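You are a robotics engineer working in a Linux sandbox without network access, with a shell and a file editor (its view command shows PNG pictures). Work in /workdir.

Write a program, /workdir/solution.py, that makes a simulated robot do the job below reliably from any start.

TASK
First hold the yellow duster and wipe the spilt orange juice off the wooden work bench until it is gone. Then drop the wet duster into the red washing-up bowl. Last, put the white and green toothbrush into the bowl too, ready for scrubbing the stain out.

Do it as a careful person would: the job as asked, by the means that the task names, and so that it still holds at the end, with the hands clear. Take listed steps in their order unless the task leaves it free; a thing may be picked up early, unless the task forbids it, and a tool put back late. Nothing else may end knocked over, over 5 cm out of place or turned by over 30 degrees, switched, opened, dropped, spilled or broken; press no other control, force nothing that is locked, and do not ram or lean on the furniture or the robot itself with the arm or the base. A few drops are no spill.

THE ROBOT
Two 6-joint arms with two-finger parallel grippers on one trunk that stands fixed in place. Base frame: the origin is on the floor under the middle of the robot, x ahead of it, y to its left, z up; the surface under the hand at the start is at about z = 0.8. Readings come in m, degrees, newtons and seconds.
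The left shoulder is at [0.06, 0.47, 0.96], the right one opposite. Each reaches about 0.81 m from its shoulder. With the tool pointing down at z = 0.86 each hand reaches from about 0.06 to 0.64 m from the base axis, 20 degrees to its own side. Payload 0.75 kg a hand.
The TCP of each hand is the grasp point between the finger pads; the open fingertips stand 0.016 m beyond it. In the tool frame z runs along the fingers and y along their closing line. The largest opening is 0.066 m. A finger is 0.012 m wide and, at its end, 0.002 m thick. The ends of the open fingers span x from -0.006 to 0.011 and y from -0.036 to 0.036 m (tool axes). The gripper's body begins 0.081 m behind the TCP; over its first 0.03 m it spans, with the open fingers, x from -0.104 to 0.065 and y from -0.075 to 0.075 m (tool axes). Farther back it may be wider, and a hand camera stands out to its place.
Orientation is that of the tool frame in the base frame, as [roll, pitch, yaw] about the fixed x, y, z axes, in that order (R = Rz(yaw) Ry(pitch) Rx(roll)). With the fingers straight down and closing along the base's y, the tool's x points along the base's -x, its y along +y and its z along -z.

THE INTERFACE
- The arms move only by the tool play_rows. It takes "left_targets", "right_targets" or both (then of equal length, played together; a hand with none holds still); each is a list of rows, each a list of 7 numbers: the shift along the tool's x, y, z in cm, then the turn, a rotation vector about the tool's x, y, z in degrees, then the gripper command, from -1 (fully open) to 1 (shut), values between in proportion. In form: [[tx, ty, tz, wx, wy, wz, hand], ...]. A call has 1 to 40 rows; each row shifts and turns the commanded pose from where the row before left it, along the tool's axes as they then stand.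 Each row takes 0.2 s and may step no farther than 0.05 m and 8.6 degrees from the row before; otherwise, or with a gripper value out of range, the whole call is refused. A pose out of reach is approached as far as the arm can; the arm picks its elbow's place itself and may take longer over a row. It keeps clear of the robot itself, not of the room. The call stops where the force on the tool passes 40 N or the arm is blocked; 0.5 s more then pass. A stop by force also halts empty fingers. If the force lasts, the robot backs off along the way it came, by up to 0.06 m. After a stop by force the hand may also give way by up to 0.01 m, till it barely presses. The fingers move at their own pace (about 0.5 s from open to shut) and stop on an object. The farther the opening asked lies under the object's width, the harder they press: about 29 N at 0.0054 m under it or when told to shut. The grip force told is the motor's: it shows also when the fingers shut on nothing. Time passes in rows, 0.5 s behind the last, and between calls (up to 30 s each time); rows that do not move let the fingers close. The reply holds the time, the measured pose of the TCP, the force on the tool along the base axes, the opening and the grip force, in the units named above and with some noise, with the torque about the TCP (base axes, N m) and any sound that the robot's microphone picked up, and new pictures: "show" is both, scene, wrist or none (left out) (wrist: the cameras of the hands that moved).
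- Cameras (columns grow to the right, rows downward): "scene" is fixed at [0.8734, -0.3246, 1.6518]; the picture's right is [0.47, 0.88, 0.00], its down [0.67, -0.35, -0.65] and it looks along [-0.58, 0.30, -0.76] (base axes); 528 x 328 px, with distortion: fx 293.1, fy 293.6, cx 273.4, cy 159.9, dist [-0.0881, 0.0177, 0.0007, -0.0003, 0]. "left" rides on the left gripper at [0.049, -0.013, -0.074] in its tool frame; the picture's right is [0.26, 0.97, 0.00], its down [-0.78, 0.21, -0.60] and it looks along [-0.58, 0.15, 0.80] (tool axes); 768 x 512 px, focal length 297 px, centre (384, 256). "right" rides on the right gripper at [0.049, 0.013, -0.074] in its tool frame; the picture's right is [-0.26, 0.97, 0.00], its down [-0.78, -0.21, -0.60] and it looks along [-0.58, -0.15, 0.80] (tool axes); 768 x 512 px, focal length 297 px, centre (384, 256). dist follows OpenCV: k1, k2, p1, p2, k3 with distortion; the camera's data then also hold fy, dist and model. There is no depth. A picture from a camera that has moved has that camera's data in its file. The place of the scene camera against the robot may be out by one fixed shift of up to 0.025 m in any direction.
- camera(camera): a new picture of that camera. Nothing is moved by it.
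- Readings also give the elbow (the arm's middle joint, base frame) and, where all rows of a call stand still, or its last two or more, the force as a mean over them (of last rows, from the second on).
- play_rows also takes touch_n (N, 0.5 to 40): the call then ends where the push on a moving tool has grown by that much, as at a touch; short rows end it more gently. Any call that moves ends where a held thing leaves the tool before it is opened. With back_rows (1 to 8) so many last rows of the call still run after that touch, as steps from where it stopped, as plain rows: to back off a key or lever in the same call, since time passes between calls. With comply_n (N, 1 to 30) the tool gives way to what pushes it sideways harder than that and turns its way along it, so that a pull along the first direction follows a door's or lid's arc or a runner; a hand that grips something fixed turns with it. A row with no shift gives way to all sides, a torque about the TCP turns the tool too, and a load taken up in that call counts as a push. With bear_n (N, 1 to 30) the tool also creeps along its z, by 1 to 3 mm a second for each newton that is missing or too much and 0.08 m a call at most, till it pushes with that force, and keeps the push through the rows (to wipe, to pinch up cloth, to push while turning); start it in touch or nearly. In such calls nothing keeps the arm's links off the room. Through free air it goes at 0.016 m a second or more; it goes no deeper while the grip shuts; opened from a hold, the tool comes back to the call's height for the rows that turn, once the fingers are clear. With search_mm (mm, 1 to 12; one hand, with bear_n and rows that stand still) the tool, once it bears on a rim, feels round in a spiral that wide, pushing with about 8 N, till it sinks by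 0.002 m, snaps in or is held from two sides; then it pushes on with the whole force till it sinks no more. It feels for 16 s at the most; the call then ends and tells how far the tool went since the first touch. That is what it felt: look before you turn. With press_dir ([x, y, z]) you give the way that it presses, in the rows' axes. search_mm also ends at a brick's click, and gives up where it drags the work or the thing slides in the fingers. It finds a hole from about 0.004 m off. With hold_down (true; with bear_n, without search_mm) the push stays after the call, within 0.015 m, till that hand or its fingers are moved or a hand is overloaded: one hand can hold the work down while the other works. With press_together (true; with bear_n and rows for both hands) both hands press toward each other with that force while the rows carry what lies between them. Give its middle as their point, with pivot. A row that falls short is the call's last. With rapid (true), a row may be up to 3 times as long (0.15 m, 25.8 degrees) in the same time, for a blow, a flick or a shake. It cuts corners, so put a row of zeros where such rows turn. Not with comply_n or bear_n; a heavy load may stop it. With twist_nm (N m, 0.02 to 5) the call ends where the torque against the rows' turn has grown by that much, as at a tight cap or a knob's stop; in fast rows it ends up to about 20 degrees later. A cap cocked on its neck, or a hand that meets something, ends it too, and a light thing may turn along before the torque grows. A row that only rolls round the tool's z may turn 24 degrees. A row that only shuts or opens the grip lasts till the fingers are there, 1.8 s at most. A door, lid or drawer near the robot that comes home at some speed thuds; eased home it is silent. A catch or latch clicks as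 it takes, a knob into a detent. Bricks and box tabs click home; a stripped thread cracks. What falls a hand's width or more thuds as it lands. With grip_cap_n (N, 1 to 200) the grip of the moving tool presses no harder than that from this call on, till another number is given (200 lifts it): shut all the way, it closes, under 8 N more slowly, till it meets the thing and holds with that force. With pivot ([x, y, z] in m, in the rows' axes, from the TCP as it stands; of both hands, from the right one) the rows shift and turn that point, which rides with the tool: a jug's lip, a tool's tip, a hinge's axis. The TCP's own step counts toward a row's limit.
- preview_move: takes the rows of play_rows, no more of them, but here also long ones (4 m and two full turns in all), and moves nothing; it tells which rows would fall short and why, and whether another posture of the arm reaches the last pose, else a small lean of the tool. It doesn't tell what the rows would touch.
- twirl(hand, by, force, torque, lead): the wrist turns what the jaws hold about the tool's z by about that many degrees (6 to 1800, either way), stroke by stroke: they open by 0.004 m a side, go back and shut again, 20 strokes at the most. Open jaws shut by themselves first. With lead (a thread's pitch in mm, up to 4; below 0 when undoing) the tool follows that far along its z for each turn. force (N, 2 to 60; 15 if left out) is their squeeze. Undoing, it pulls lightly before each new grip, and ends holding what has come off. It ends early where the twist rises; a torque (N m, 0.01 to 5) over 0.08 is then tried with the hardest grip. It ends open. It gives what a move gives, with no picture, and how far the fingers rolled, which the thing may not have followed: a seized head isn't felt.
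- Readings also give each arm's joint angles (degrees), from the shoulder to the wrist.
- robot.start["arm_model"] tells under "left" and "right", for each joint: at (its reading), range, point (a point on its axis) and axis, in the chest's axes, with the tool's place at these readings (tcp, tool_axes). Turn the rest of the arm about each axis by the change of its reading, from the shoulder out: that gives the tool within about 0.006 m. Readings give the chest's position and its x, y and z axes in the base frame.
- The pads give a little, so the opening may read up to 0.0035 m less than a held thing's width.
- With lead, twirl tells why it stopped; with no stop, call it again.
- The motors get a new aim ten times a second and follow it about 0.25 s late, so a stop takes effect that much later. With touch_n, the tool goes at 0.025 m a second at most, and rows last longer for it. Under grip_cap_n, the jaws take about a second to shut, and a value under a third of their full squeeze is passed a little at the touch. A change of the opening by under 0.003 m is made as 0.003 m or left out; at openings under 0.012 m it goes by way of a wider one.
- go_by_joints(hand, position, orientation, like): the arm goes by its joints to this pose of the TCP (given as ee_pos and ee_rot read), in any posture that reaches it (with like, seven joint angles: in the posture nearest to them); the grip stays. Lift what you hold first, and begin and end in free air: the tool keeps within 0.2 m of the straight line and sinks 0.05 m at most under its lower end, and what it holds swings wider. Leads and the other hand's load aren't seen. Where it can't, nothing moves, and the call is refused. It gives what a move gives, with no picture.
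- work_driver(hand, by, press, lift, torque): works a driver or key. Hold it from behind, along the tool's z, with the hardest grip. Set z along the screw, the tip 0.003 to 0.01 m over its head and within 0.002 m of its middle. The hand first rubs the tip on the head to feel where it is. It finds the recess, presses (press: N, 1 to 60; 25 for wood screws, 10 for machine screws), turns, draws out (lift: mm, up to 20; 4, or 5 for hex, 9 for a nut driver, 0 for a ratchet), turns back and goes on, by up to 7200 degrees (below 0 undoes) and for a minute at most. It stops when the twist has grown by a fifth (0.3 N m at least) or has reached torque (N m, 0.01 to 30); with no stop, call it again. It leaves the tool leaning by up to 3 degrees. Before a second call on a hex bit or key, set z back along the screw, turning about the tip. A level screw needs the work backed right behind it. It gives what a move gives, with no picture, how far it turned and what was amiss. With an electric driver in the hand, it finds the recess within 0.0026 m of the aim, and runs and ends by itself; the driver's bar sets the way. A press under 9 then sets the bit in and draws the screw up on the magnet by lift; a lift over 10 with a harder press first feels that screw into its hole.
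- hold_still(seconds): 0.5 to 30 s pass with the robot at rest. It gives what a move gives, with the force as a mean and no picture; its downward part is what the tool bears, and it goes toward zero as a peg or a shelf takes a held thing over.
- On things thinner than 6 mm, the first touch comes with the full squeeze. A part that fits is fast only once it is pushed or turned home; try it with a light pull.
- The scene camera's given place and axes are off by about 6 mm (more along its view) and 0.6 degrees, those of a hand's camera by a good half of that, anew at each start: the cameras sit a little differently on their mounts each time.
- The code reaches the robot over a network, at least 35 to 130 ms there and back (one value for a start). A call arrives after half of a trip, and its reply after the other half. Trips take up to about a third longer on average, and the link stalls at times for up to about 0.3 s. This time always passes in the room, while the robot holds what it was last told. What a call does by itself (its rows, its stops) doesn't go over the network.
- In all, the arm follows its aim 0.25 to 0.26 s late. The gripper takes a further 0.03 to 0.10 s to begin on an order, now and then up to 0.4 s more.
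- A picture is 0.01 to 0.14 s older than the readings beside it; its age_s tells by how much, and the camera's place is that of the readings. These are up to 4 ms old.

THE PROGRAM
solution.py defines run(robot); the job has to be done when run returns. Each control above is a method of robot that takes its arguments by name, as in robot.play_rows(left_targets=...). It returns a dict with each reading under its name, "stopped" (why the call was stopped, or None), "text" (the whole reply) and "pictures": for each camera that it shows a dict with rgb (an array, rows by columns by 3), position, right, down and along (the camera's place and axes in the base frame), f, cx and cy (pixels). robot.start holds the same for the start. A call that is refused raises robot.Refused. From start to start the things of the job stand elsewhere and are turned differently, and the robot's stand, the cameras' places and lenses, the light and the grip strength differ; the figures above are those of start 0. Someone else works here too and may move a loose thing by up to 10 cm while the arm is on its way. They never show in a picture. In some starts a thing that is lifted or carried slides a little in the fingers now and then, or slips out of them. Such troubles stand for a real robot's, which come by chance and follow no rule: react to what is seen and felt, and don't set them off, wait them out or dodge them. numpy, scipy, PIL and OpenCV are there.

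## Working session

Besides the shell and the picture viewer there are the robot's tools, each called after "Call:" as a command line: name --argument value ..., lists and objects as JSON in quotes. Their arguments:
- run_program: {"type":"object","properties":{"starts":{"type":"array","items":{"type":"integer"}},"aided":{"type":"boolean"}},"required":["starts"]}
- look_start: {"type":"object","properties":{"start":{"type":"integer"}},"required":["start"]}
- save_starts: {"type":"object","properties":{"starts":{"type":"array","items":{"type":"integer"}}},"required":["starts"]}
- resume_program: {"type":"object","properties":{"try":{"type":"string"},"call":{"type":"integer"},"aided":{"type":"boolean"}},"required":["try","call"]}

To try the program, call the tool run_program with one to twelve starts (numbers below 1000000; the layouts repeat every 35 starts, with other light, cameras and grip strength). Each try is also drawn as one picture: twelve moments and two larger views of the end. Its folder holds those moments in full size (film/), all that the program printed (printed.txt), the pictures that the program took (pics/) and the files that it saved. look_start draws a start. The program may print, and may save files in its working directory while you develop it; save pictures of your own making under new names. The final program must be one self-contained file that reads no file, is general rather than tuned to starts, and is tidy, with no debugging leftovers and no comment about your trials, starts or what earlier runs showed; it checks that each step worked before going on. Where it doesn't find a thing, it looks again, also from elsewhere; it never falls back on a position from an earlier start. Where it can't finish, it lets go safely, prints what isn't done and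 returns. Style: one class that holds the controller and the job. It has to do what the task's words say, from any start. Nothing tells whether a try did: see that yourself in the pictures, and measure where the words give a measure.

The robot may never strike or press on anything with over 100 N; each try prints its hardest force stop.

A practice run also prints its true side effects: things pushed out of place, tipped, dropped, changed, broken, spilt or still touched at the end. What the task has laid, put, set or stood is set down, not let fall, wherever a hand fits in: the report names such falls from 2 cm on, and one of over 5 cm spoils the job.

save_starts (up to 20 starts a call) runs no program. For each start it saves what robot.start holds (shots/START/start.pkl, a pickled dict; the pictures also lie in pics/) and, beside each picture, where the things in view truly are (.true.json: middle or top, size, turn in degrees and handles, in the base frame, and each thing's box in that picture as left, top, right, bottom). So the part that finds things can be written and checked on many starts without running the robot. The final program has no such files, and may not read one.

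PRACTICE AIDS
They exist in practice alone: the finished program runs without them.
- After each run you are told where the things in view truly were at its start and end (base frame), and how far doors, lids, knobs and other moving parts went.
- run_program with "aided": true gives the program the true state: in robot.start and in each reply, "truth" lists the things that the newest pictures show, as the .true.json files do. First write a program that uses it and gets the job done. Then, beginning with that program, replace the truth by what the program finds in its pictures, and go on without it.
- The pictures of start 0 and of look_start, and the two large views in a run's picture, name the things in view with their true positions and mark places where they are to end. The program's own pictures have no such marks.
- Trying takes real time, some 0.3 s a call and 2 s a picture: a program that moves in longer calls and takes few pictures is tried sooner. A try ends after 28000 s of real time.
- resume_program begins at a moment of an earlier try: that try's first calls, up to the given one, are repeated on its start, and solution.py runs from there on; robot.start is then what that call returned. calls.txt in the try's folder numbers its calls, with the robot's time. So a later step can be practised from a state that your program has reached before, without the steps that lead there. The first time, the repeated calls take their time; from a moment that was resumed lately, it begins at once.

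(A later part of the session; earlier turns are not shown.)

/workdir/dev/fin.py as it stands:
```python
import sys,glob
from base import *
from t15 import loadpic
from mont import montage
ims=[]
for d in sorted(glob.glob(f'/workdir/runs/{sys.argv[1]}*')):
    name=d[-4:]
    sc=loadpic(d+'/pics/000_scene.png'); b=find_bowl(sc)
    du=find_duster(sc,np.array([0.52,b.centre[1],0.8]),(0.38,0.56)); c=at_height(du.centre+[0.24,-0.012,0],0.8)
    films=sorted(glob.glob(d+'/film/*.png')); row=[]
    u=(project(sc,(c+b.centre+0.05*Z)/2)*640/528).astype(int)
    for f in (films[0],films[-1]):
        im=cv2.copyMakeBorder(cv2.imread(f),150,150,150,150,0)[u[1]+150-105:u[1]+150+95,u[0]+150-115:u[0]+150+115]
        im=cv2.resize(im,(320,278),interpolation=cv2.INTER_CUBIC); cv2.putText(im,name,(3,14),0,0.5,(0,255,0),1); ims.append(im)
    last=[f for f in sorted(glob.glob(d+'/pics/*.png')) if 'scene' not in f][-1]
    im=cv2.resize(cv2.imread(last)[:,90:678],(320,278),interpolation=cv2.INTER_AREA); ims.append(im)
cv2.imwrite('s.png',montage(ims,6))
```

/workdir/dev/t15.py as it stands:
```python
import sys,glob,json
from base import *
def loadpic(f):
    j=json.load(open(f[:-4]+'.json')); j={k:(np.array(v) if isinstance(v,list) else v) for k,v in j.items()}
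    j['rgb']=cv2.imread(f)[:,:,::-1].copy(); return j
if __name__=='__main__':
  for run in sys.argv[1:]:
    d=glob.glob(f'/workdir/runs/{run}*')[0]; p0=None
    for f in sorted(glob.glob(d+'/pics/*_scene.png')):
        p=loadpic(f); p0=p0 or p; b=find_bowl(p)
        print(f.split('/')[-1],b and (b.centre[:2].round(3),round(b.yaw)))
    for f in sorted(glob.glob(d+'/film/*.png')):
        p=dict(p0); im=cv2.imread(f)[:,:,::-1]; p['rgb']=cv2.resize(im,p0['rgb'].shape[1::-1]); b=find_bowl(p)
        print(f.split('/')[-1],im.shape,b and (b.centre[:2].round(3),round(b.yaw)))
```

Call:
run_program --starts '[1401,1402,1404,1408,1410,1415,1416,1418,1419,1427,1430,1434]'

```text
start 1401: the program ran to its end; ended at 176 s after 115 calls; force stops 0; side effects: none; picture: runs/035_start1401/film.png
truly, at the start (base frame, m): yellow duster middle [0.291, -0.093, 0.814], its own corners [[0.394, -0.061, 0.802], [0.368, -0.13, 0.81], [0.176, -0.159, 0.788], [0.276, 0.003, 0.801]], 32% lying open; washing up bowl middle [0.368, 0.185, 0.875], turned 3.0 degrees; old toothbrush middle [0.649, -0.194, 0.808], turned 167.0 degrees; clothes peg middle [0.27, 0.41, 0.805], turned -111.0 degrees; clothes peg middle [0.41, 0.402, 0.805], turned -75.0 degrees
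truly, at the end (base frame, m): yellow duster middle [0.37, 0.209, 0.824], its own corners [[0.42, 0.28, 0.805], [0.388, 0.193, 0.811], [0.308, 0.133, 0.805], [0.302, 0.27, 0.816]], 21% lying open; washing up bowl middle [0.368, 0.185, 0.875], turned 3.0 degrees; old toothbrush middle [0.378, 0.211, 0.851], turned -11.0 degrees; clothes peg middle [0.41, 0.402, 0.805], turned -75.0 degrees
truly, parts that move: left bench drawer slides from 0 (shut) to 320 (open) mm: 0 at the start, 0 to 0 on the way, 0 at the end; middle bench drawer slides from 0 (shut) to 320 (open) mm: 0 at the start, 0 to 0 on the way, 0 at the end
Done: wipe up the juice
Done: drop the duster into the bowl
Done: put the toothbrush into the bowl

start 1402: the program ran to its end; ended at 187 s after 115 calls; force stops 0; side effects: none; picture: runs/035_start1402/film.png
truly, at the start (base frame, m): yellow duster middle [0.291, -0.093, 0.814], its own corners [[0.394, -0.061, 0.802], [0.368, -0.13, 0.81], [0.176, -0.159, 0.788], [0.276, 0.003, 0.801]], 32% lying open; washing up bowl middle [0.42, 0.17, 0.875], turned -90.0 degrees; old toothbrush middle [0.624, -0.145, 0.808], turned -96.0 degrees; clothes peg middle [0.27, 0.41, 0.805], turned -111.0 degrees
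truly, at the end (base frame, m): yellow duster middle [0.418, 0.193, 0.826], its own corners [[0.469, 0.149, 0.821], [0.437, 0.14, 0.807], [0.387, 0.095, 0.829], [0.394, 0.279, 0.807]], 22% lying open; washing up bowl middle [0.42, 0.17, 0.875], turned -90.0 degrees; old toothbrush middle [0.402, 0.186, 0.852], turned -119.0 degrees
truly, parts that move: left bench drawer slides from 0 (shut) to 320 (open) mm: 0 at the start, 0 to 0 on the way, 0 at the end; middle bench drawer slides from 0 (shut) to 320 (open) mm: 0 at the start, 0 to 0 on the way, 0 at the end
Done: wipe up the juice
Done: drop the duster into the bowl
Done: put the toothbrush into the bowl

start 1404: the program ran to its end; ended at 177 s after 108 calls; force stops 0; side effects: none; picture: runs/035_start1404/film.png
truly, at the start (base frame, m): yellow duster middle [0.291, -0.143, 0.814], its own corners [[0.394, -0.111, 0.802], [0.368, -0.18, 0.81], [0.176, -0.209, 0.788], [0.276, -0.047, 0.801]], 32% lying open; washing up bowl middle [0.42, 0.12, 0.875], turned -90.0 degrees; old toothbrush middle [0.676, -0.226, 0.808], turned -137.0 degrees; clothes peg middle [0.27, 0.36, 0.805], turned -111.0 degrees
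truly, at the end (base frame, m): washing up bowl middle [0.42, 0.12, 0.875], turned -90.0 degrees; old toothbrush middle [0.436, 0.126, 0.851], turned -67.0 degrees
truly, parts that move: left bench drawer slides from 0 (shut) to 320 (open) mm: 0 at the start, 0 to 0 on the way, 0 at the end; middle bench drawer slides from 0 (shut) to 320 (open) mm: 0 at the start, 0 to 0 on the way, 0 at the end
Done: wipe up the juice
Done: drop the duster into the bowl
Done: put the toothbrush into the bowl

start 1408: the program ran to its end; ended at 178 s after 113 calls; force stops 0; side effects: none; picture: runs/035_start1408/film.png
truly, at the start (base frame, m): yellow duster middle [0.291, -0.093, 0.814], its own corners [[0.394, -0.061, 0.802], [0.368, -0.13, 0.81], [0.176, -0.159, 0.788], [0.276, 0.003, 0.801]], 32% lying open; washing up bowl middle [0.389, 0.167, 0.875], turned 4.0 degrees; old toothbrush middle [0.679, -0.168, 0.808], turned -118.0 degrees; clothes peg middle [0.34, 0.406, 0.805], turned -103.0 degrees; clothes peg middle [0.27, 0.41, 0.805], turned -111.0 degrees; clothes peg middle [0.41, 0.402, 0.805], turned -75.0 degrees
truly, at the end (base frame, m): yellow duster middle [0.403, 0.154, 0.824], its own corners [[0.481, 0.147, 0.83], [0.406, 0.143, 0.805], [0.352, 0.117, 0.805], [0.392, 0.222, 0.821]], 24% lying open; washing up bowl middle [0.389, 0.167, 0.875], turned 5.0 degrees; old toothbrush middle [0.378, 0.179, 0.851], turned 46.0 degrees; clothes peg middle [0.41, 0.402, 0.805], turned -75.0 degrees
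truly, parts that move: middle bench drawer slides from 0 (shut) to 320 (open) mm: 0 at the start, 0 to 0 on the way, 0 at the end; left bench drawer slides from 0 (shut) to 320 (open) mm: 0 at the start, 0 to 0 on the way, 0 at the end
Done: wipe up the juice
Done: drop the duster into the bowl
Done: put the toothbrush into the bowl

start 1410: the program ran to its end; ended at 172 s after 114 calls; force stops 0; side effects: none; picture: runs/035_start1410/film.png
truly, at the start (base frame, m): yellow duster middle [0.341, -0.143, 0.814], its own corners [[0.444, -0.111, 0.802], [0.418, -0.18, 0.81], [0.226, -0.209, 0.788], [0.326, -0.047, 0.801]], 32% lying open; washing up bowl middle [0.47, 0.12, 0.875], turned -90.0 degrees; old toothbrush middle [0.679, -0.233, 0.808], turned 169.0 degrees; clothes peg middle [0.32, 0.36, 0.805], turned -111.0 degrees; clothes peg middle [0.39, 0.356, 0.805], turned -103.0 degrees
truly, at the end (base frame, m): yellow duster middle [0.474, 0.153, 0.828], its own corners [[0.561, 0.125, 0.838], [0.485, 0.104, 0.821], [0.417, 0.087, 0.805], [0.411, 0.225, 0.806]], 24% lying open; washing up bowl middle [0.47, 0.12, 0.875], turned -90.0 degrees; old toothbrush middle [0.509, 0.127, 0.851], turned -57.0 degrees; clothes peg middle [0.46, 0.352, 0.805], turned -75.0 degrees
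truly, parts that move: left bench drawer slides from 0 (shut) to 320 (open) mm: 0 at the start, 0 to 0 on the way, 0 at the end; middle bench drawer slides from 0 (shut) to 320 (open) mm: 0 at the start, 0 to 0 on the way, 0 at the end
Done: wipe up the juice
Done: drop the duster into the bowl
Done: put the toothbrush into the bowl

start 1415: the program ran to its end; ended at 172 s after 109 calls; force stops 0; side effects: none; picture: runs/035_start1415/film.png
truly, at the start (base frame, m): yellow duster middle [0.291, -0.043, 0.814], its own corners [[0.394, -0.011, 0.802], [0.368, -0.08, 0.81], [0.176, -0.109, 0.788], [0.276, 0.053, 0.801]], 32% lying open; washing up bowl middle [0.436, 0.222, 0.875], turned -5.0 degrees; old toothbrush middle [0.606, -0.082, 0.808], turned 96.0 degrees
truly, at the end (base frame, m): washing up bowl middle [0.436, 0.222, 0.875], turned -5.0 degrees; old toothbrush middle [0.427, 0.171, 0.85], turned 136.0 degrees
truly, parts that move: left bench drawer slides from 0 (shut) to 320 (open) mm: 0 at the start, 0 to 0 on the way, 0 at the end; middle bench drawer slides from 0 (shut) to 320 (open) mm: 0 at the start, 0 to 0 on the way, 0 at the end
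Done: wipe up the juice
Done: drop the duster into the bowl
Done: put the toothbrush into the bowl

start 1416: the program ran to its end; ended at 171 s after 109 calls; force stops 0; side effects: none; picture: runs/035_start1416/film.png
truly, at the start (base frame, m): yellow duster middle [0.291, -0.093, 0.814], its own corners [[0.394, -0.061, 0.802], [0.368, -0.13, 0.81], [0.176, -0.159, 0.788], [0.276, 0.003, 0.801]], 32% lying open; washing up bowl middle [0.42, 0.17, 0.875], turned -90.0 degrees; old toothbrush middle [0.657, -0.189, 0.808], turned 177.0 degrees; clothes peg middle [0.27, 0.41, 0.805], turned -111.0 degrees
truly, at the end (base frame, m): yellow duster middle [0.427, 0.193, 0.823], its own corners [[0.475, 0.218, 0.805], [0.455, 0.178, 0.805], [0.376, 0.154, 0.805], [0.351, 0.242, 0.805]], 23% lying open; washing up bowl middle [0.42, 0.17, 0.875], turned -90.0 degrees; old toothbrush middle [0.406, 0.186, 0.851], turned -119.0 degrees
truly, parts that move: left bench drawer slides from 0 (shut) to 320 (open) mm: 0 at the start, 0 to 0 on the way, 0 at the end; middle bench drawer slides from 0 (shut) to 320 (open) mm: 0 at the start, 0 to 0 on the way, 0 at the end
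Done: wipe up the juice
Done: drop the duster into the bowl
Done: put the toothbrush into the bowl

start 1418: the program ran to its end; ended at 175 s after 109 calls; force stops 0; side effects: none; picture: runs/035_start1418/film.png
truly, at the start (base frame, m): yellow duster middle [0.291, -0.093, 0.814], its own corners [[0.394, -0.061, 0.802], [0.368, -0.13, 0.81], [0.176, -0.159, 0.788], [0.276, 0.003, 0.801]], 32% lying open; washing up bowl middle [0.409, 0.166, 0.875], turned -175.0 degrees; old toothbrush middle [0.661, -0.2, 0.808], turned 16.0 degrees; clothes peg middle [0.27, 0.41, 0.805], turned -111.0 degrees; clothes peg middle [0.34, 0.406, 0.805], turned -103.0 degrees
truly, at the end (base frame, m): yellow duster middle [0.381, 0.177, 0.824], its own corners [[0.391, 0.109, 0.812], [0.399, 0.208, 0.807], [0.332, 0.147, 0.805], [0.375, 0.284, 0.813]], 24% lying open; washing up bowl middle [0.409, 0.166, 0.875], turned -176.0 degrees; old toothbrush middle [0.369, 0.156, 0.852], turned 171.0 degrees; clothes peg middle [0.27, 0.41, 0.805], turned -111.0 degrees; clothes peg middle [0.34, 0.406, 0.805], turned -103.0 degrees; clothes peg middle [0.41, 0.402, 0.805], turned -75.0 degrees
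truly, parts that move: middle bench drawer slides from 0 (shut) to 320 (open) mm: 0 at the start, 0 to 0 on the way, 0 at the end
Done: wipe up the juice
Done: drop the duster into the bowl
Done: put the toothbrush into the bowl

start 1419: the program ran to its end; ended at 166 s after 109 calls; force stops 0; side effects: none; picture: runs/035_start1419/film.png
truly, at the start (base frame, m): yellow duster middle [0.291, -0.043, 0.814], its own corners [[0.394, -0.011, 0.802], [0.368, -0.08, 0.81], [0.176, -0.109, 0.788], [0.276, 0.053, 0.801]], 32% lying open; washing up bowl middle [0.42, 0.22, 0.875], turned -90.0 degrees; old toothbrush middle [0.602, -0.064, 0.808], turned -94.0 degrees; clothes peg middle [0.27, 0.46, 0.805], turned -111.0 degrees
truly, at the end (base frame, m): yellow duster middle [0.412, 0.217, 0.821], its own corners [[0.476, 0.17, 0.838], [0.426, 0.165, 0.816], [0.377, 0.185, 0.805], [0.348, 0.318, 0.808]], 24% lying open; washing up bowl middle [0.42, 0.22, 0.875], turned -90.0 degrees; old toothbrush middle [0.406, 0.232, 0.854], turned -126.0 degrees
truly, parts that move: left bench drawer slides from 0 (shut) to 320 (open) mm: 0 at the start, 0 to 0 on the way, 0 at the end; middle bench drawer slides from 0 (shut) to 320 (open) mm: 0 at the start, 0 to 0 on the way, 0 at the end
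Done: wipe up the juice
Done: drop the duster into the bowl
Done: put the toothbrush into the bowl

start 1427: the program ran to its end; ended at 171 s after 113 calls; force stops 0; side effects: none; picture: runs/035_start1427/film.png
truly, at the start (base frame, m): yellow duster middle [0.291, -0.093, 0.814], its own corners [[0.394, -0.061, 0.802], [0.368, -0.13, 0.81], [0.176, -0.159, 0.788], [0.276, 0.003, 0.801]], 32% lying open; washing up bowl middle [0.42, 0.17, 0.875], turned -90.0 degrees; old toothbrush middle [0.593, -0.179, 0.808], turned 1.0 degrees; clothes peg middle [0.27, 0.41, 0.805], turned -111.0 degrees
truly, at the end (base frame, m): yellow duster middle [0.382, 0.196, 0.825], its own corners [[0.438, 0.204, 0.805], [0.415, 0.192, 0.815], [0.336, 0.08, 0.814], [0.337, 0.297, 0.811]], 27% lying open; washing up bowl middle [0.42, 0.17, 0.875], turned -90.0 degrees; old toothbrush middle [0.435, 0.18, 0.851], turned 125.0 degrees; clothes peg middle [0.27, 0.41, 0.805], turned -111.0 degrees; clothes peg middle [0.34, 0.406, 0.805], turned -103.0 degrees; clothes peg middle [0.41, 0.402, 0.805], turned -75.0 degrees
truly, parts that move: left bench drawer slides from 0 (shut) to 320 (open) mm: 0 at the start, 0 to 0 on the way, 0 at the end; middle bench drawer slides from 0 (shut) to 320 (open) mm: 0 at the start, 0 to 0 on the way, 0 at the end
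Done: wipe up the juice
Done: drop the duster into the bowl
Done: put the toothbrush into the bowl

start 1430: the program ran to its end; ended at 182 s after 116 calls; force stops 0; side effects: none; picture: runs/035_start1430/film.png
truly, at the start (base frame, m): yellow duster middle [0.291, -0.093, 0.814], its own corners [[0.394, -0.061, 0.802], [0.368, -0.13, 0.81], [0.176, -0.159, 0.788], [0.276, 0.003, 0.801]], 32% lying open; washing up bowl middle [0.42, 0.17, 0.875], turned -90.0 degrees; old toothbrush middle [0.628, -0.107, 0.808], turned 66.0 degrees; clothes peg middle [0.27, 0.41, 0.805], turned -111.0 degrees
truly, at the end (base frame, m): yellow duster middle [0.437, 0.149, 0.821], its own corners [[0.525, 0.21, 0.817], [0.443, 0.127, 0.806], [0.393, 0.124, 0.805], [0.355, 0.22, 0.82]], 24% lying open; washing up bowl middle [0.42, 0.17, 0.875], turned -90.0 degrees; old toothbrush middle [0.406, 0.172, 0.851], turned 56.0 degrees
truly, parts that move: left bench drawer slides from 0 (shut) to 320 (open) mm: 0 at the start, 0 to 0 on the way, 0 at the end; middle bench drawer slides from 0 (shut) to 320 (open) mm: 0 at the start, 0 to 0 on the way, 0 at the end
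Done: wipe up the juice
Done: drop the duster into the bowl
Done: put the toothbrush into the bowl

start 1434: the program ran to its end; ended at 179 s after 107 calls; force stops 0; side effects: none; picture: runs/035_start1434/film.png
truly, at the start (base frame, m): yellow duster middle [0.291, -0.093, 0.814], its own corners [[0.394, -0.061, 0.802], [0.368, -0.13, 0.81], [0.176, -0.159, 0.788], [0.276, 0.003, 0.801]], 32% lying open; washing up bowl middle [0.42, 0.17, 0.875], turned -90.0 degrees; old toothbrush middle [0.668, -0.17, 0.808], turned -6.0 degrees; clothes peg middle [0.27, 0.41, 0.805], turned -111.0 degrees; clothes peg middle [0.34, 0.406, 0.805], turned -103.0 degrees
truly, at the end (base frame, m): yellow duster middle [0.41, 0.162, 0.824], its own corners [[0.461, 0.116, 0.825], [0.413, 0.085, 0.813], [0.35, 0.105, 0.812], [0.399, 0.25, 0.815]], 20% lying open; washing up bowl middle [0.42, 0.17, 0.875], turned -90.0 degrees; old toothbrush middle [0.423, 0.173, 0.851], turned 121.0 degrees; clothes peg middle [0.27, 0.41, 0.805], turned -111.0 degrees; clothes peg middle [0.34, 0.406, 0.805], turned -103.0 degrees; clothes peg middle [0.41, 0.402, 0.805], turned -75.0 degrees
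truly, parts that move: middle bench drawer slides from 0 (shut) to 320 (open) mm: 0 at the start, 0 to 0 on the way, 0 at the end; left bench drawer slides from 0 (shut) to 320 (open) mm: 0 at the start, 0 to 0 on the way, 0 at the end
Done: wipe up the juice
Done: drop the duster into the bowl
Done: put the toothbrush into the bowl
```

```bash
cd /workdir/dev && md5sum ../solution.py ../runs/035_start1434/solution.py && python fin.py 035 && python -c "
import cv2; im=cv2.imread('s.png'); cv2.imwrite('s.png',cv2.resize(im,None,fx=0.85,fy=0.85,interpolation=cv2.INTER_AREA))"
```

```text
cfe854854ab7e0e2ef69e1ab0d567437  ../solution.py
cfe854854ab7e0e2ef69e1ab0d567437  ../runs/035_start1434/solution.py
```

View /workdir/dev/s.png

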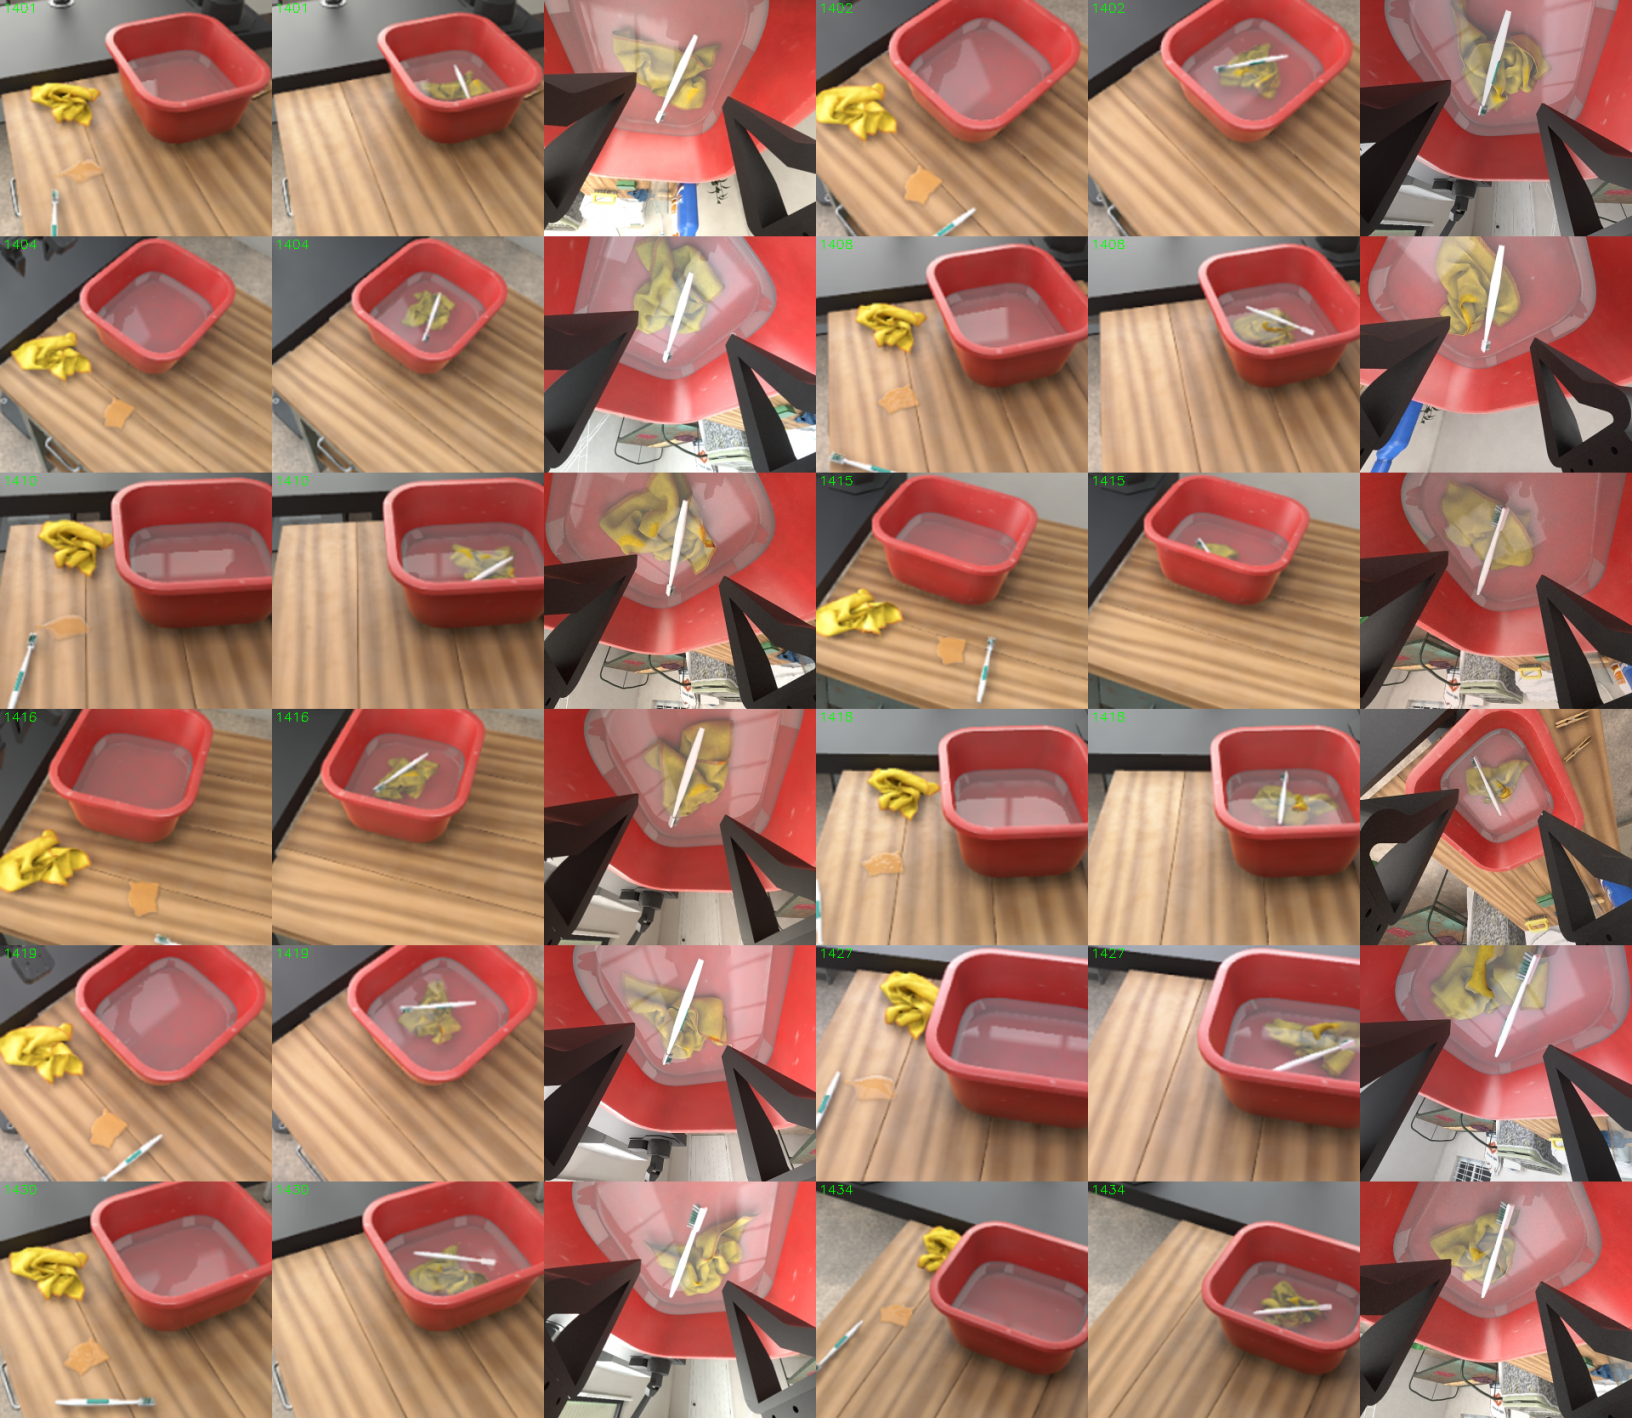

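Call:
run_program --starts '[1458,1460,1461,1438,1444,1442,1446,1455,1441,1440,1449,1456]'

```text
start 1458: the program ran to its end; ended at 173 s after 112 calls; force stops 0; side effects: none; picture: runs/036_start1458/film.png
truly, at the start (base frame, m): yellow duster middle [0.291, -0.093, 0.814], its own corners [[0.394, -0.061, 0.802], [0.368, -0.13, 0.81], [0.176, -0.159, 0.788], [0.276, 0.003, 0.801]], 32% lying open; washing up bowl middle [0.42, 0.17, 0.875], turned -90.0 degrees; old toothbrush middle [0.525, -0.202, 0.808], turned -158.0 degrees; clothes peg middle [0.27, 0.41, 0.805], turned -111.0 degrees
truly, at the end (base frame, m): yellow duster middle [0.422, 0.146, 0.824], its own corners [[0.472, 0.115, 0.814], [0.481, 0.079, 0.828], [0.395, 0.087, 0.805], [0.385, 0.223, 0.808]], 20% lying open; washing up bowl middle [0.42, 0.17, 0.875], turned -90.0 degrees; old toothbrush middle [0.411, 0.167, 0.851], turned -118.0 degrees
truly, parts that move: left bench drawer slides from 0 (shut) to 320 (open) mm: 0 at the start, 0 to 0 on the way, 0 at the end; middle bench drawer slides from 0 (shut) to 320 (open) mm: 0 at the start, 0 to 0 on the way, 0 at the end
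Done: wipe up the juice
Done: drop the duster into the bowl
Done: put the toothbrush into the bowl

start 1460: the program ran to its end; ended at 166 s after 105 calls; force stops 0; side effects: none; picture: runs/036_start1460/film.png
truly, at the start (base frame, m): yellow duster middle [0.291, 0.507, 0.814], its own corners [[0.394, 0.539, 0.802], [0.368, 0.47, 0.81], [0.176, 0.441, 0.788], [0.276, 0.603, 0.801]], 32% lying open; washing up bowl middle [0.42, 0.77, 0.875], turned -90.0 degrees; old toothbrush middle [0.634, 0.498, 0.808], turned -75.0 degrees
truly, at the end (base frame, m): yellow duster middle [0.396, 0.771, 0.826], its own corners [[0.464, 0.782, 0.816], [0.392, 0.775, 0.808], [0.377, 0.654, 0.819], [0.368, 0.85, 0.813]], 21% lying open; washing up bowl middle [0.42, 0.77, 0.875], turned -90.0 degrees; old toothbrush middle [0.415, 0.777, 0.851], turned 113.0 degrees
truly, parts that move: left bench drawer slides from 0 (shut) to 320 (open) mm: 0 at the start, 0 to 0 on the way, 0 at the end; middle bench drawer slides from 0 (shut) to 320 (open) mm: 0 at the start, 0 to 0 on the way, 0 at the end
Done: wipe up the juice
Done: drop the duster into the bowl
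Done: put the toothbrush into the bowl

start 1461: the program ran to its end; ended at 165 s after 109 calls; force stops 0; side effects: none; picture: runs/036_start1461/film.png
truly, at the start (base frame, m): yellow duster middle [0.291, -0.093, 0.814], its own corners [[0.394, -0.061, 0.802], [0.368, -0.13, 0.81], [0.176, -0.159, 0.788], [0.276, 0.003, 0.801]], 32% lying open; washing up bowl middle [0.397, 0.164, 0.875], turned -2.0 degrees; old toothbrush middle [0.645, -0.241, 0.808], turned -175.0 degrees
truly, at the end (base frame, m): yellow duster middle [0.384, 0.155, 0.82], its own corners [[0.431, 0.146, 0.805], [0.41, 0.121, 0.817], [0.336, 0.117, 0.805], [0.371, 0.238, 0.82]], 25% lying open; washing up bowl middle [0.397, 0.164, 0.875], turned -2.0 degrees; old toothbrush middle [0.383, 0.124, 0.851], turned -39.0 degrees; clothes peg middle [0.27, 0.41, 0.805], turned -111.0 degrees; clothes peg middle [0.34, 0.406, 0.805], turned -103.0 degrees; clothes peg middle [0.41, 0.402, 0.805], turned -75.0 degrees
truly, parts that move: left bench drawer slides from 0 (shut) to 320 (open) mm: 0 at the start, 0 to 0 on the way, 0 at the end; middle bench drawer slides from 0 (shut) to 320 (open) mm: 0 at the start, 0 to 0 on the way, 0 at the end
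Done: wipe up the juice
Done: drop the duster into the bowl
Done: put the toothbrush into the bowl

start 1438: the program ran to its end; ended at 168 s after 112 calls; force stops 0; side effects: none; picture: runs/036_start1438/film.png
truly, at the start (base frame, m): yellow duster middle [0.391, -0.093, 0.814], its own corners [[0.494, -0.061, 0.802], [0.468, -0.13, 0.81], [0.276, -0.159, 0.788], [0.376, 0.003, 0.801]], 32% lying open; washing up bowl middle [0.548, 0.175, 0.875], turned -179.0 degrees; old toothbrush middle [0.699, -0.198, 0.808], turned -1.0 degrees; clothes peg middle [0.37, 0.41, 0.805], turned -111.0 degrees; clothes peg middle [0.44, 0.406, 0.805], turned -103.0 degrees
truly, at the end (base frame, m): yellow duster middle [0.541, 0.14, 0.821], its own corners [[0.634, 0.186, 0.815], [0.577, 0.107, 0.817], [0.518, 0.114, 0.805], [0.476, 0.223, 0.813]], 25% lying open; washing up bowl middle [0.548, 0.175, 0.875], turned -179.0 degrees; old toothbrush middle [0.544, 0.18, 0.851], turned -171.0 degrees
truly, parts that move: left bench drawer slides from 0 (shut) to 320 (open) mm: 0 at the start, 0 to 0 on the way, 0 at the end; middle bench drawer slides from 0 (shut) to 320 (open) mm: 0 at the start, 0 to 0 on the way, 0 at the end
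Done: wipe up the juice
Done: drop the duster into the bowl
Done: put the toothbrush into the bowl

start 1444: the program ran to its end; ended at 169 s after 112 calls; force stops 0; side effects: none; picture: runs/036_start1444/film.png
truly, at the start (base frame, m): yellow duster middle [0.391, -0.093, 0.814], its own corners [[0.494, -0.061, 0.802], [0.468, -0.13, 0.81], [0.276, -0.159, 0.788], [0.376, 0.003, 0.801]], 32% lying open; washing up bowl middle [0.52, 0.17, 0.875], turned -90.0 degrees; old toothbrush middle [0.649, -0.175, 0.808], turned -3.0 degrees
truly, at the end (base frame, m): yellow duster middle [0.497, 0.118, 0.823], its own corners [[0.569, 0.144, 0.828], [0.538, 0.088, 0.812], [0.454, 0.062, 0.806], [0.434, 0.159, 0.809]], 23% lying open; washing up bowl middle [0.521, 0.17, 0.875], turned -90.0 degrees; old toothbrush middle [0.539, 0.175, 0.851], turned 122.0 degrees; clothes peg middle [0.37, 0.41, 0.805], turned -111.0 degrees; clothes peg middle [0.44, 0.406, 0.805], turned -103.0 degrees; clothes peg middle [0.51, 0.402, 0.805], turned -75.0 degrees
truly, parts that move: left bench drawer slides from 0 (shut) to 320 (open) mm: 0 at the start, 0 to 0 on the way, 0 at the end; middle bench drawer slides from 0 (shut) to 320 (open) mm: 0 at the start, 0 to 0 on the way, 0 at the end
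Done: wipe up the juice
Done: drop the duster into the bowl
Done: put the toothbrush into the bowl

start 1442: the program ran to its end; ended at 189 s after 127 calls; force stops 0; side effects: none; picture: runs/036_start1442/film.png
truly, at the start (base frame, m): yellow duster middle [0.291, -0.093, 0.814], its own corners [[0.394, -0.061, 0.802], [0.368, -0.13, 0.81], [0.176, -0.159, 0.788], [0.276, 0.003, 0.801]], 32% lying open; washing up bowl middle [0.42, 0.17, 0.875], turned -90.0 degrees; old toothbrush middle [0.485, -0.226, 0.808], turned 15.0 degrees; clothes peg middle [0.27, 0.41, 0.805], turned -111.0 degrees
truly, at the end (base frame, m): yellow duster middle [0.422, 0.187, 0.824], its own corners [[0.417, 0.126, 0.831], [0.398, 0.212, 0.807], [0.36, 0.152, 0.805], [0.39, 0.283, 0.811]], 21% lying open; washing up bowl middle [0.42, 0.17, 0.875], turned -90.0 degrees; old toothbrush middle [0.452, 0.182, 0.852], turned 128.0 degrees
truly, parts that move: left bench drawer slides from 0 (shut) to 320 (open) mm: 0 at the start, 0 to 0 on the way, 0 at the end; middle bench drawer slides from 0 (shut) to 320 (open) mm: 0 at the start, 0 to 0 on the way, 0 at the end
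Done: wipe up the juice
Done: drop the duster into the bowl
Setback: the toothbrush is no longer where it was seen
Done: put the toothbrush into the bowl

start 1446: the program ran to its end; ended at 199 s after 133 calls; force stops 0; side effects: none; picture: runs/036_start1446/film.png
truly, at the start (base frame, m): yellow duster middle [0.341, -0.143, 0.814], its own corners [[0.444, -0.111, 0.802], [0.418, -0.18, 0.81], [0.226, -0.209, 0.788], [0.326, -0.047, 0.801]], 32% lying open; washing up bowl middle [0.47, 0.12, 0.875], turned -90.0 degrees; old toothbrush middle [0.696, -0.232, 0.808], turned 124.0 degrees; clothes peg middle [0.32, 0.36, 0.805], turned -111.0 degrees; clothes peg middle [0.39, 0.356, 0.805], turned -103.0 degrees
truly, at the end (base frame, m): washing up bowl middle [0.47, 0.12, 0.875], turned -90.0 degrees; old toothbrush middle [0.482, 0.126, 0.852], turned -58.0 degrees
truly, parts that move: left bench drawer slides from 0 (shut) to 320 (open) mm: 0 at the start, 0 to 0 on the way, 0 at the end; middle bench drawer slides from 0 (shut) to 320 (open) mm: 0 at the start, 0 to 0 on the way, 0 at the end
Done: wipe up the juice
Done: drop the duster into the bowl
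Done: put the toothbrush into the bowl

start 1455: the program ran to its end; ended at 163 s after 109 calls; force stops 0; side effects: none; picture: runs/036_start1455/film.png
truly, at the start (base frame, m): yellow duster middle [0.291, -0.193, 0.814], its own corners [[0.394, -0.161, 0.802], [0.368, -0.23, 0.81], [0.176, -0.259, 0.788], [0.276, -0.097, 0.801]], 32% lying open; washing up bowl middle [0.462, 0.06, 0.875], turned 2.0 degrees; old toothbrush middle [0.467, -0.333, 0.808], turned 9.0 degrees; clothes peg middle [0.27, 0.31, 0.805], turned -111.0 degrees; clothes peg middle [0.34, 0.306, 0.805], turned -103.0 degrees; clothes peg middle [0.41, 0.302, 0.805], turned -75.0 degrees
truly, at the end (base frame, m): yellow duster middle [0.45, 0.083, 0.824], its own corners [[0.506, 0.044, 0.806], [0.422, 0.101, 0.805], [0.379, 0.026, 0.805], [0.412, 0.179, 0.817]], 22% lying open; washing up bowl middle [0.462, 0.06, 0.875], turned 2.0 degrees; old toothbrush middle [0.435, 0.056, 0.851], turned 10.0 degrees; clothes peg middle [0.27, 0.31, 0.805], turned -111.0 degrees; clothes peg middle [0.34, 0.306, 0.805], turned -103.0 degrees; clothes peg middle [0.41, 0.302, 0.805], turned -75.0 degrees
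truly, parts that move: left bench drawer slides from 0 (shut) to 320 (open) mm: 0 at the start, 0 to 0 on the way, 0 at the end; middle bench drawer slides from 0 (shut) to 320 (open) mm: 0 at the start, 0 to 0 on the way, 0 at the end
Done: wipe up the juice
Done: drop the duster into the bowl
Setback: the toothbrush is no longer where it was seen
Done: put the toothbrush into the bowl

start 1441: the program ran to its end; ended at 206 s after 133 calls; force stops 0; side effects: none; picture: runs/036_start1441/film.png
truly, at the start (base frame, m): yellow duster middle [0.341, -0.093, 0.814], its own corners [[0.444, -0.061, 0.802], [0.418, -0.13, 0.81], [0.226, -0.159, 0.788], [0.326, 0.003, 0.801]], 32% lying open; washing up bowl middle [0.476, 0.184, 0.875], turned 1.0 degrees; old toothbrush middle [0.677, -0.163, 0.808], turned -83.0 degrees
truly, at the end (base frame, m): yellow duster middle [0.462, 0.14, 0.824], its own corners [[0.517, 0.221, 0.816], [0.497, 0.11, 0.807], [0.448, 0.109, 0.805], [0.455, 0.213, 0.819]], 27% lying open; washing up bowl middle [0.476, 0.184, 0.875], turned 1.0 degrees; old toothbrush middle [0.483, 0.187, 0.851], turned -1.0 degrees
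truly, parts that move: left bench drawer slides from 0 (shut) to 320 (open) mm: 0 at the start, 0 to 0 on the way, 0 at the end; middle bench drawer slides from 0 (shut) to 320 (open) mm: 0 at the start, 0 to 0 on the way, 0 at the end
Done: wipe up the juice
Done: drop the duster into the bowl
Done: put the toothbrush into the bowl

start 1440: the program ran to its end; ended at 170 s after 110 calls; force stops 0; side effects: none; picture: runs/036_start1440/film.png
truly, at the start (base frame, m): yellow duster middle [0.341, -0.143, 0.814], its own corners [[0.444, -0.111, 0.802], [0.418, -0.18, 0.81], [0.226, -0.209, 0.788], [0.326, -0.047, 0.801]], 32% lying open; washing up bowl middle [0.572, 0.108, 0.875], turned -179.0 degrees; old toothbrush middle [0.665, -0.256, 0.808], turned -2.0 degrees; clothes peg middle [0.32, 0.36, 0.805], turned -111.0 degrees; clothes peg middle [0.39, 0.356, 0.805], turned -103.0 degrees
truly, at the end (base frame, m): yellow duster middle [0.582, 0.076, 0.822], its own corners [[0.619, 0.007, 0.825], [0.568, 0.07, 0.805], [0.514, -0.005, 0.809], [0.617, 0.146, 0.806]], 26% lying open; washing up bowl middle [0.572, 0.108, 0.875], turned -179.0 degrees; old toothbrush middle [0.569, 0.094, 0.852], turned 157.0 degrees; clothes peg middle [0.46, 0.352, 0.805], turned -75.0 degrees
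truly, parts that move: middle bench drawer slides from 0 (shut) to 320 (open) mm: 0 at the start, 0 to 0 on the way, 0 at the end; left bench drawer slides from 0 (shut) to 320 (open) mm: 0 at the start, 0 to 0 on the way, 0 at the end
Done: wipe up the juice
Done: drop the duster into the bowl
Done: put the toothbrush into the bowl

start 1449: the program ran to its end; ended at 281 s after 172 calls; force stops 0; side effects: none; picture: runs/036_start1449/film.png
truly, at the start (base frame, m): yellow duster middle [0.291, -0.143, 0.814], its own corners [[0.394, -0.111, 0.802], [0.368, -0.18, 0.81], [0.176, -0.209, 0.788], [0.276, -0.047, 0.801]], 32% lying open; washing up bowl middle [0.374, 0.12, 0.875], turned 3.0 degrees; old toothbrush middle [0.572, -0.264, 0.808], turned -169.0 degrees; clothes peg middle [0.27, 0.36, 0.805], turned -111.0 degrees
truly, at the end (base frame, m): yellow duster middle [0.369, 0.141, 0.826], its own corners [[0.417, 0.103, 0.81], [0.356, 0.153, 0.805], [0.316, 0.042, 0.814], [0.347, 0.241, 0.827]], 28% lying open; washing up bowl middle [0.374, 0.12, 0.875], turned 3.0 degrees; old toothbrush middle [0.425, -0.186, 0.808], turned -136.0 degrees; clothes peg middle [0.27, 0.36, 0.805], turned -111.0 degrees
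truly, parts that move: left bench drawer slides from 0 (shut) to 320 (open) mm: 0 at the start, 0 to 0 on the way, 0 at the end; middle bench drawer slides from 0 (shut) to 320 (open) mm: 0 at the start, 0 to 0 on the way, 0 at the end
Done: wipe up the juice
Done: drop the duster into the bowl
Setback: the left arm was stopped
Setback: the left arm was stopped
Setback: the left arm was stopped
Setback: the left arm was stopped
Setback: the left arm was stopped
Setback: the left arm was stopped
NOT done: put the toothbrush into the bowl

start 1456: the program ran to its end; ended at 173 s after 112 calls; force stops 0; side effects: none; picture: runs/036_start1456/film.png
truly, at the start (base frame, m): yellow duster middle [0.291, -0.093, 0.814], its own corners [[0.394, -0.061, 0.802], [0.368, -0.13, 0.81], [0.176, -0.159, 0.788], [0.276, 0.003, 0.801]], 32% lying open; washing up bowl middle [0.42, 0.17, 0.875], turned -90.0 degrees; old toothbrush middle [0.504, -0.206, 0.808], turned -180.0 degrees; clothes peg middle [0.27, 0.41, 0.805], turned -111.0 degrees; clothes peg middle [0.34, 0.406, 0.805], turned -103.0 degrees
truly, at the end (base frame, m): yellow duster middle [0.43, 0.171, 0.821], its own corners [[0.484, 0.148, 0.813], [0.433, 0.156, 0.808], [0.378, 0.141, 0.805], [0.439, 0.248, 0.811]], 24% lying open; washing up bowl middle [0.42, 0.17, 0.875], turned -90.0 degrees; old toothbrush middle [0.451, 0.18, 0.852], turned -53.0 degrees; clothes peg middle [0.27, 0.41, 0.805], turned -111.0 degrees; clothes peg middle [0.34, 0.406, 0.805], turned -103.0 degrees; clothes peg middle [0.41, 0.402, 0.805], turned -75.0 degrees
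truly, parts that move: left bench drawer slides from 0 (shut) to 320 (open) mm: 0 at the start, 0 to 0 on the way, 0 at the end; middle bench drawer slides from 0 (shut) to 320 (open) mm: 0 at the start, 0 to 0 on the way, 0 at the end
Done: wipe up the juice
Done: drop the duster into the bowl
Done: put the toothbrush into the bowl
```

```bash
cd /workdir; md5sum solution.py dev/final_v6.py; ls runs | tail -15; cat runs/036_start1449/printed.txt; wc -l runs/036_start1449/calls.txt; ls runs/036_start1449 runs/036_start1449/film
```

```text
cfe854854ab7e0e2ef69e1ab0d567437  solution.py
cfe854854ab7e0e2ef69e1ab0d567437  dev/final_v6.py
035_start1427
035_start1430
035_start1434
036_start1438
036_start1440
036_start1441
036_start1442
036_start1444
036_start1446
036_start1449
036_start1455
036_start1456
036_start1458
036_start1460
036_start1461
Done: wipe up the juice
Done: drop the duster into the bowl
Setback: the left arm was stopped
Setback: the left arm was stopped
Setback: the left arm was stopped
Setback: the left arm was stopped
Setback: the left arm was stopped
Setback: the left arm was stopped
NOT done: put the toothbrush into the bowl
172 runs/036_start1449/calls.txt
runs/036_start1449:
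calls.txt
film
film.png
pics
printed.txt
solution.py

runs/036_start1449/film:
00_0s.png
01_16s.png
02_33s.png
03_51s.png
04_72s.png
05_94s.png
06_112s.png
07_143s.png
08_166s.png
09_201s.png
10_236s.png
11_281s.png
```

```bash
cd /workdir; cat dev/p2_arm.py
```

```text
# -------------------------------------------------------------------- arms

def tool_axes(heading, pitch=0.0, roll=0.0):
    """Fingers down, camera facing the heading; pitch swings the tips forward, roll to the left."""
    return rot(Z, heading) @ rot(X, roll) @ rot(Y, -pitch) @ np.diag([-1.0, 1.0, -1.0])


def tips_at(point, axes):
    """The pose that has the middle of the finger pads' ends at a point."""
    return Pose(point - axes @ PAD, axes)


def shifted(pose, shift):
    return Pose(pose.position + shift, pose.axes)


def drawn_back(pose, distance):
    return shifted(pose, -distance * pose.axes[:, 2])


def turn_between(start, end):
    """The rotation vector (degrees, tool axes) that leads from one pose to another."""
    return Rotation.from_matrix(start.axes.T @ end.axes).as_rotvec(degrees=True)


def straight(start, end, step):
    """Poses along a straight line, at most one row apart."""
    shift, turn = end.position - start.position, turn_between(start, end)
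    count = int(max(np.linalg.norm(shift) / step, np.linalg.norm(turn) / 8.5)) + 1
    return [Pose(start.position + shift * part, start.axes @ rot(turn, part))
            for part in np.arange(1, count + 1) / count]


def joints_at(hand, pose):
    """Swing, upper-arm pitch, elbow bend and the three wrist angles that give a pose."""
    wrist = drawn_back(pose, HAND_LENGTH).position - SHOULDER[hand]
    cosine = (wrist @ wrist - UPPER_ARM ** 2 - FOREARM ** 2) / (2 * UPPER_ARM * FOREARM)
    bend = np.arccos(np.clip(cosine, -1, 1))
    pitch = (np.arctan2(np.hypot(*wrist[:2]), wrist[2])
             - np.arctan2(FOREARM * np.sin(bend), UPPER_ARM + FOREARM * np.cos(bend)))
    rest = (rot(Z, azimuth(wrist)) @ rot(Y, np.degrees(pitch + bend))).T @ pose.axes
    return np.r_[azimuth(wrist), np.degrees([pitch, bend, np.arctan2(rest[1, 2], rest[0, 2]),
                                             np.arccos(np.clip(rest[2, 2], -1, 1)),
                                             np.arctan2(rest[2, 1], -rest[2, 0])])]


def pose_at(hand, joints):
    upper = rot(Z, joints[0]) @ rot(Y, joints[1])
    lower = upper @ rot(Y, joints[2])
    axes = lower @ Rotation.from_euler("ZYZ", joints[3:], degrees=True).as_matrix()
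    return Pose(SHOULDER[hand] + UPPER_ARM * upper[:, 2] + FOREARM * lower[:, 2] + HAND_LENGTH * axes[:, 2], axes)


def strain(hand, pose):
    """The cost of a pose for the arm: a stretched elbow or a straight wrist; infinite out of reach."""
    joints = joints_at(hand, pose)
    if (joints < JOINT_RANGE[0]).any() or (joints > JOINT_RANGE[1]).any():
        return np.inf
    return 3 * ramp(joints[2], 55, 30) ** 2 + 2 * ramp(joints[4], 30, 12) ** 2


def hand_points():
    """Points that fill the open fingers, the rail, the camera's mount and the wrist (tool frame)."""
    def block(x, y, z):
        return list(product(*(np.linspace(a, b, int((b - a) / 0.02) + 2) for a, b in (x, y, z))))

    fingers = [block((-x, x), (-y, y), (z, z))
               for x, y, z in np.linspace([0.011, 0.036, 0.016], [0.025, 0.065, -0.064], 5)]
    return np.vstack([*fingers, block((-0.035, 0.035), (-0.08, 0.08), (-0.12, -0.081)),
                      block((-0.108, 0.068), (-0.03, 0.03), (-0.12, -0.081)),
                      block((-0.04, 0.04), (-0.04, 0.04), (-0.2, -0.14))])


def brush_points(grasp):
    """Points along a held toothbrush (tool frame)."""
    along = grasp.offset + np.linspace(-0.5, 0.5, 10) * BRUSH_LENGTH
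    return PAD + along[:, None] * (rot(Y, grasp.pitch) @ -X)


def grasping(brush, grasp):
    """The pose that holds a toothbrush behind its middle, the longer part ahead of the fingers."""
    axes = tool_axes(azimuth(brush.axis) + grasp.skew, grasp.pitch, grasp.roll)
    return tips_at(brush.centre - grasp.offset * brush.axis, axes)


def catching(grasp):
    """How the other hand, coming from the other end, takes over a toothbrush that is held so."""
    return Grasp(0.06 - grasp.offset, 15, 0, 0)


def off_bowl(bowl, points):
    """How near the points come to the bowl's wall, from inside, outside or above."""
    beside = np.abs(beyond_wall(bowl, points) + BOWL_LIP / 2) - BOWL_LIP / 2
    above = points[:, 2] - RIM_Z
    return np.where(above > 0, np.hypot(np.maximum(beside, 0), above), beside).min()


def off_brush(brush, points):
    """The least level distance from the points to the toothbrush."""
    if brush is None:
        return np.inf
    offsets = np.atleast_2d(points) - brush.centre
    along = np.clip(offsets @ brush.axis, -BRUSH_LENGTH / 2, BRUSH_LENGTH / 2)
    return np.linalg.norm((offsets - np.outer(along, brush.axis))[:, :2], axis=1).min()


def cheapest(options, cost, limit=np.inf):
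    """Of (price, option) pairs the option with the least price plus cost, if that is under limit."""
    best, least = None, limit
    for price, option in sorted(options, key=lambda pair: pair[0]):
        if price >= least:
            break
        total = price + cost(option)
        if total < least:
            best, least = option, total
    return best
```

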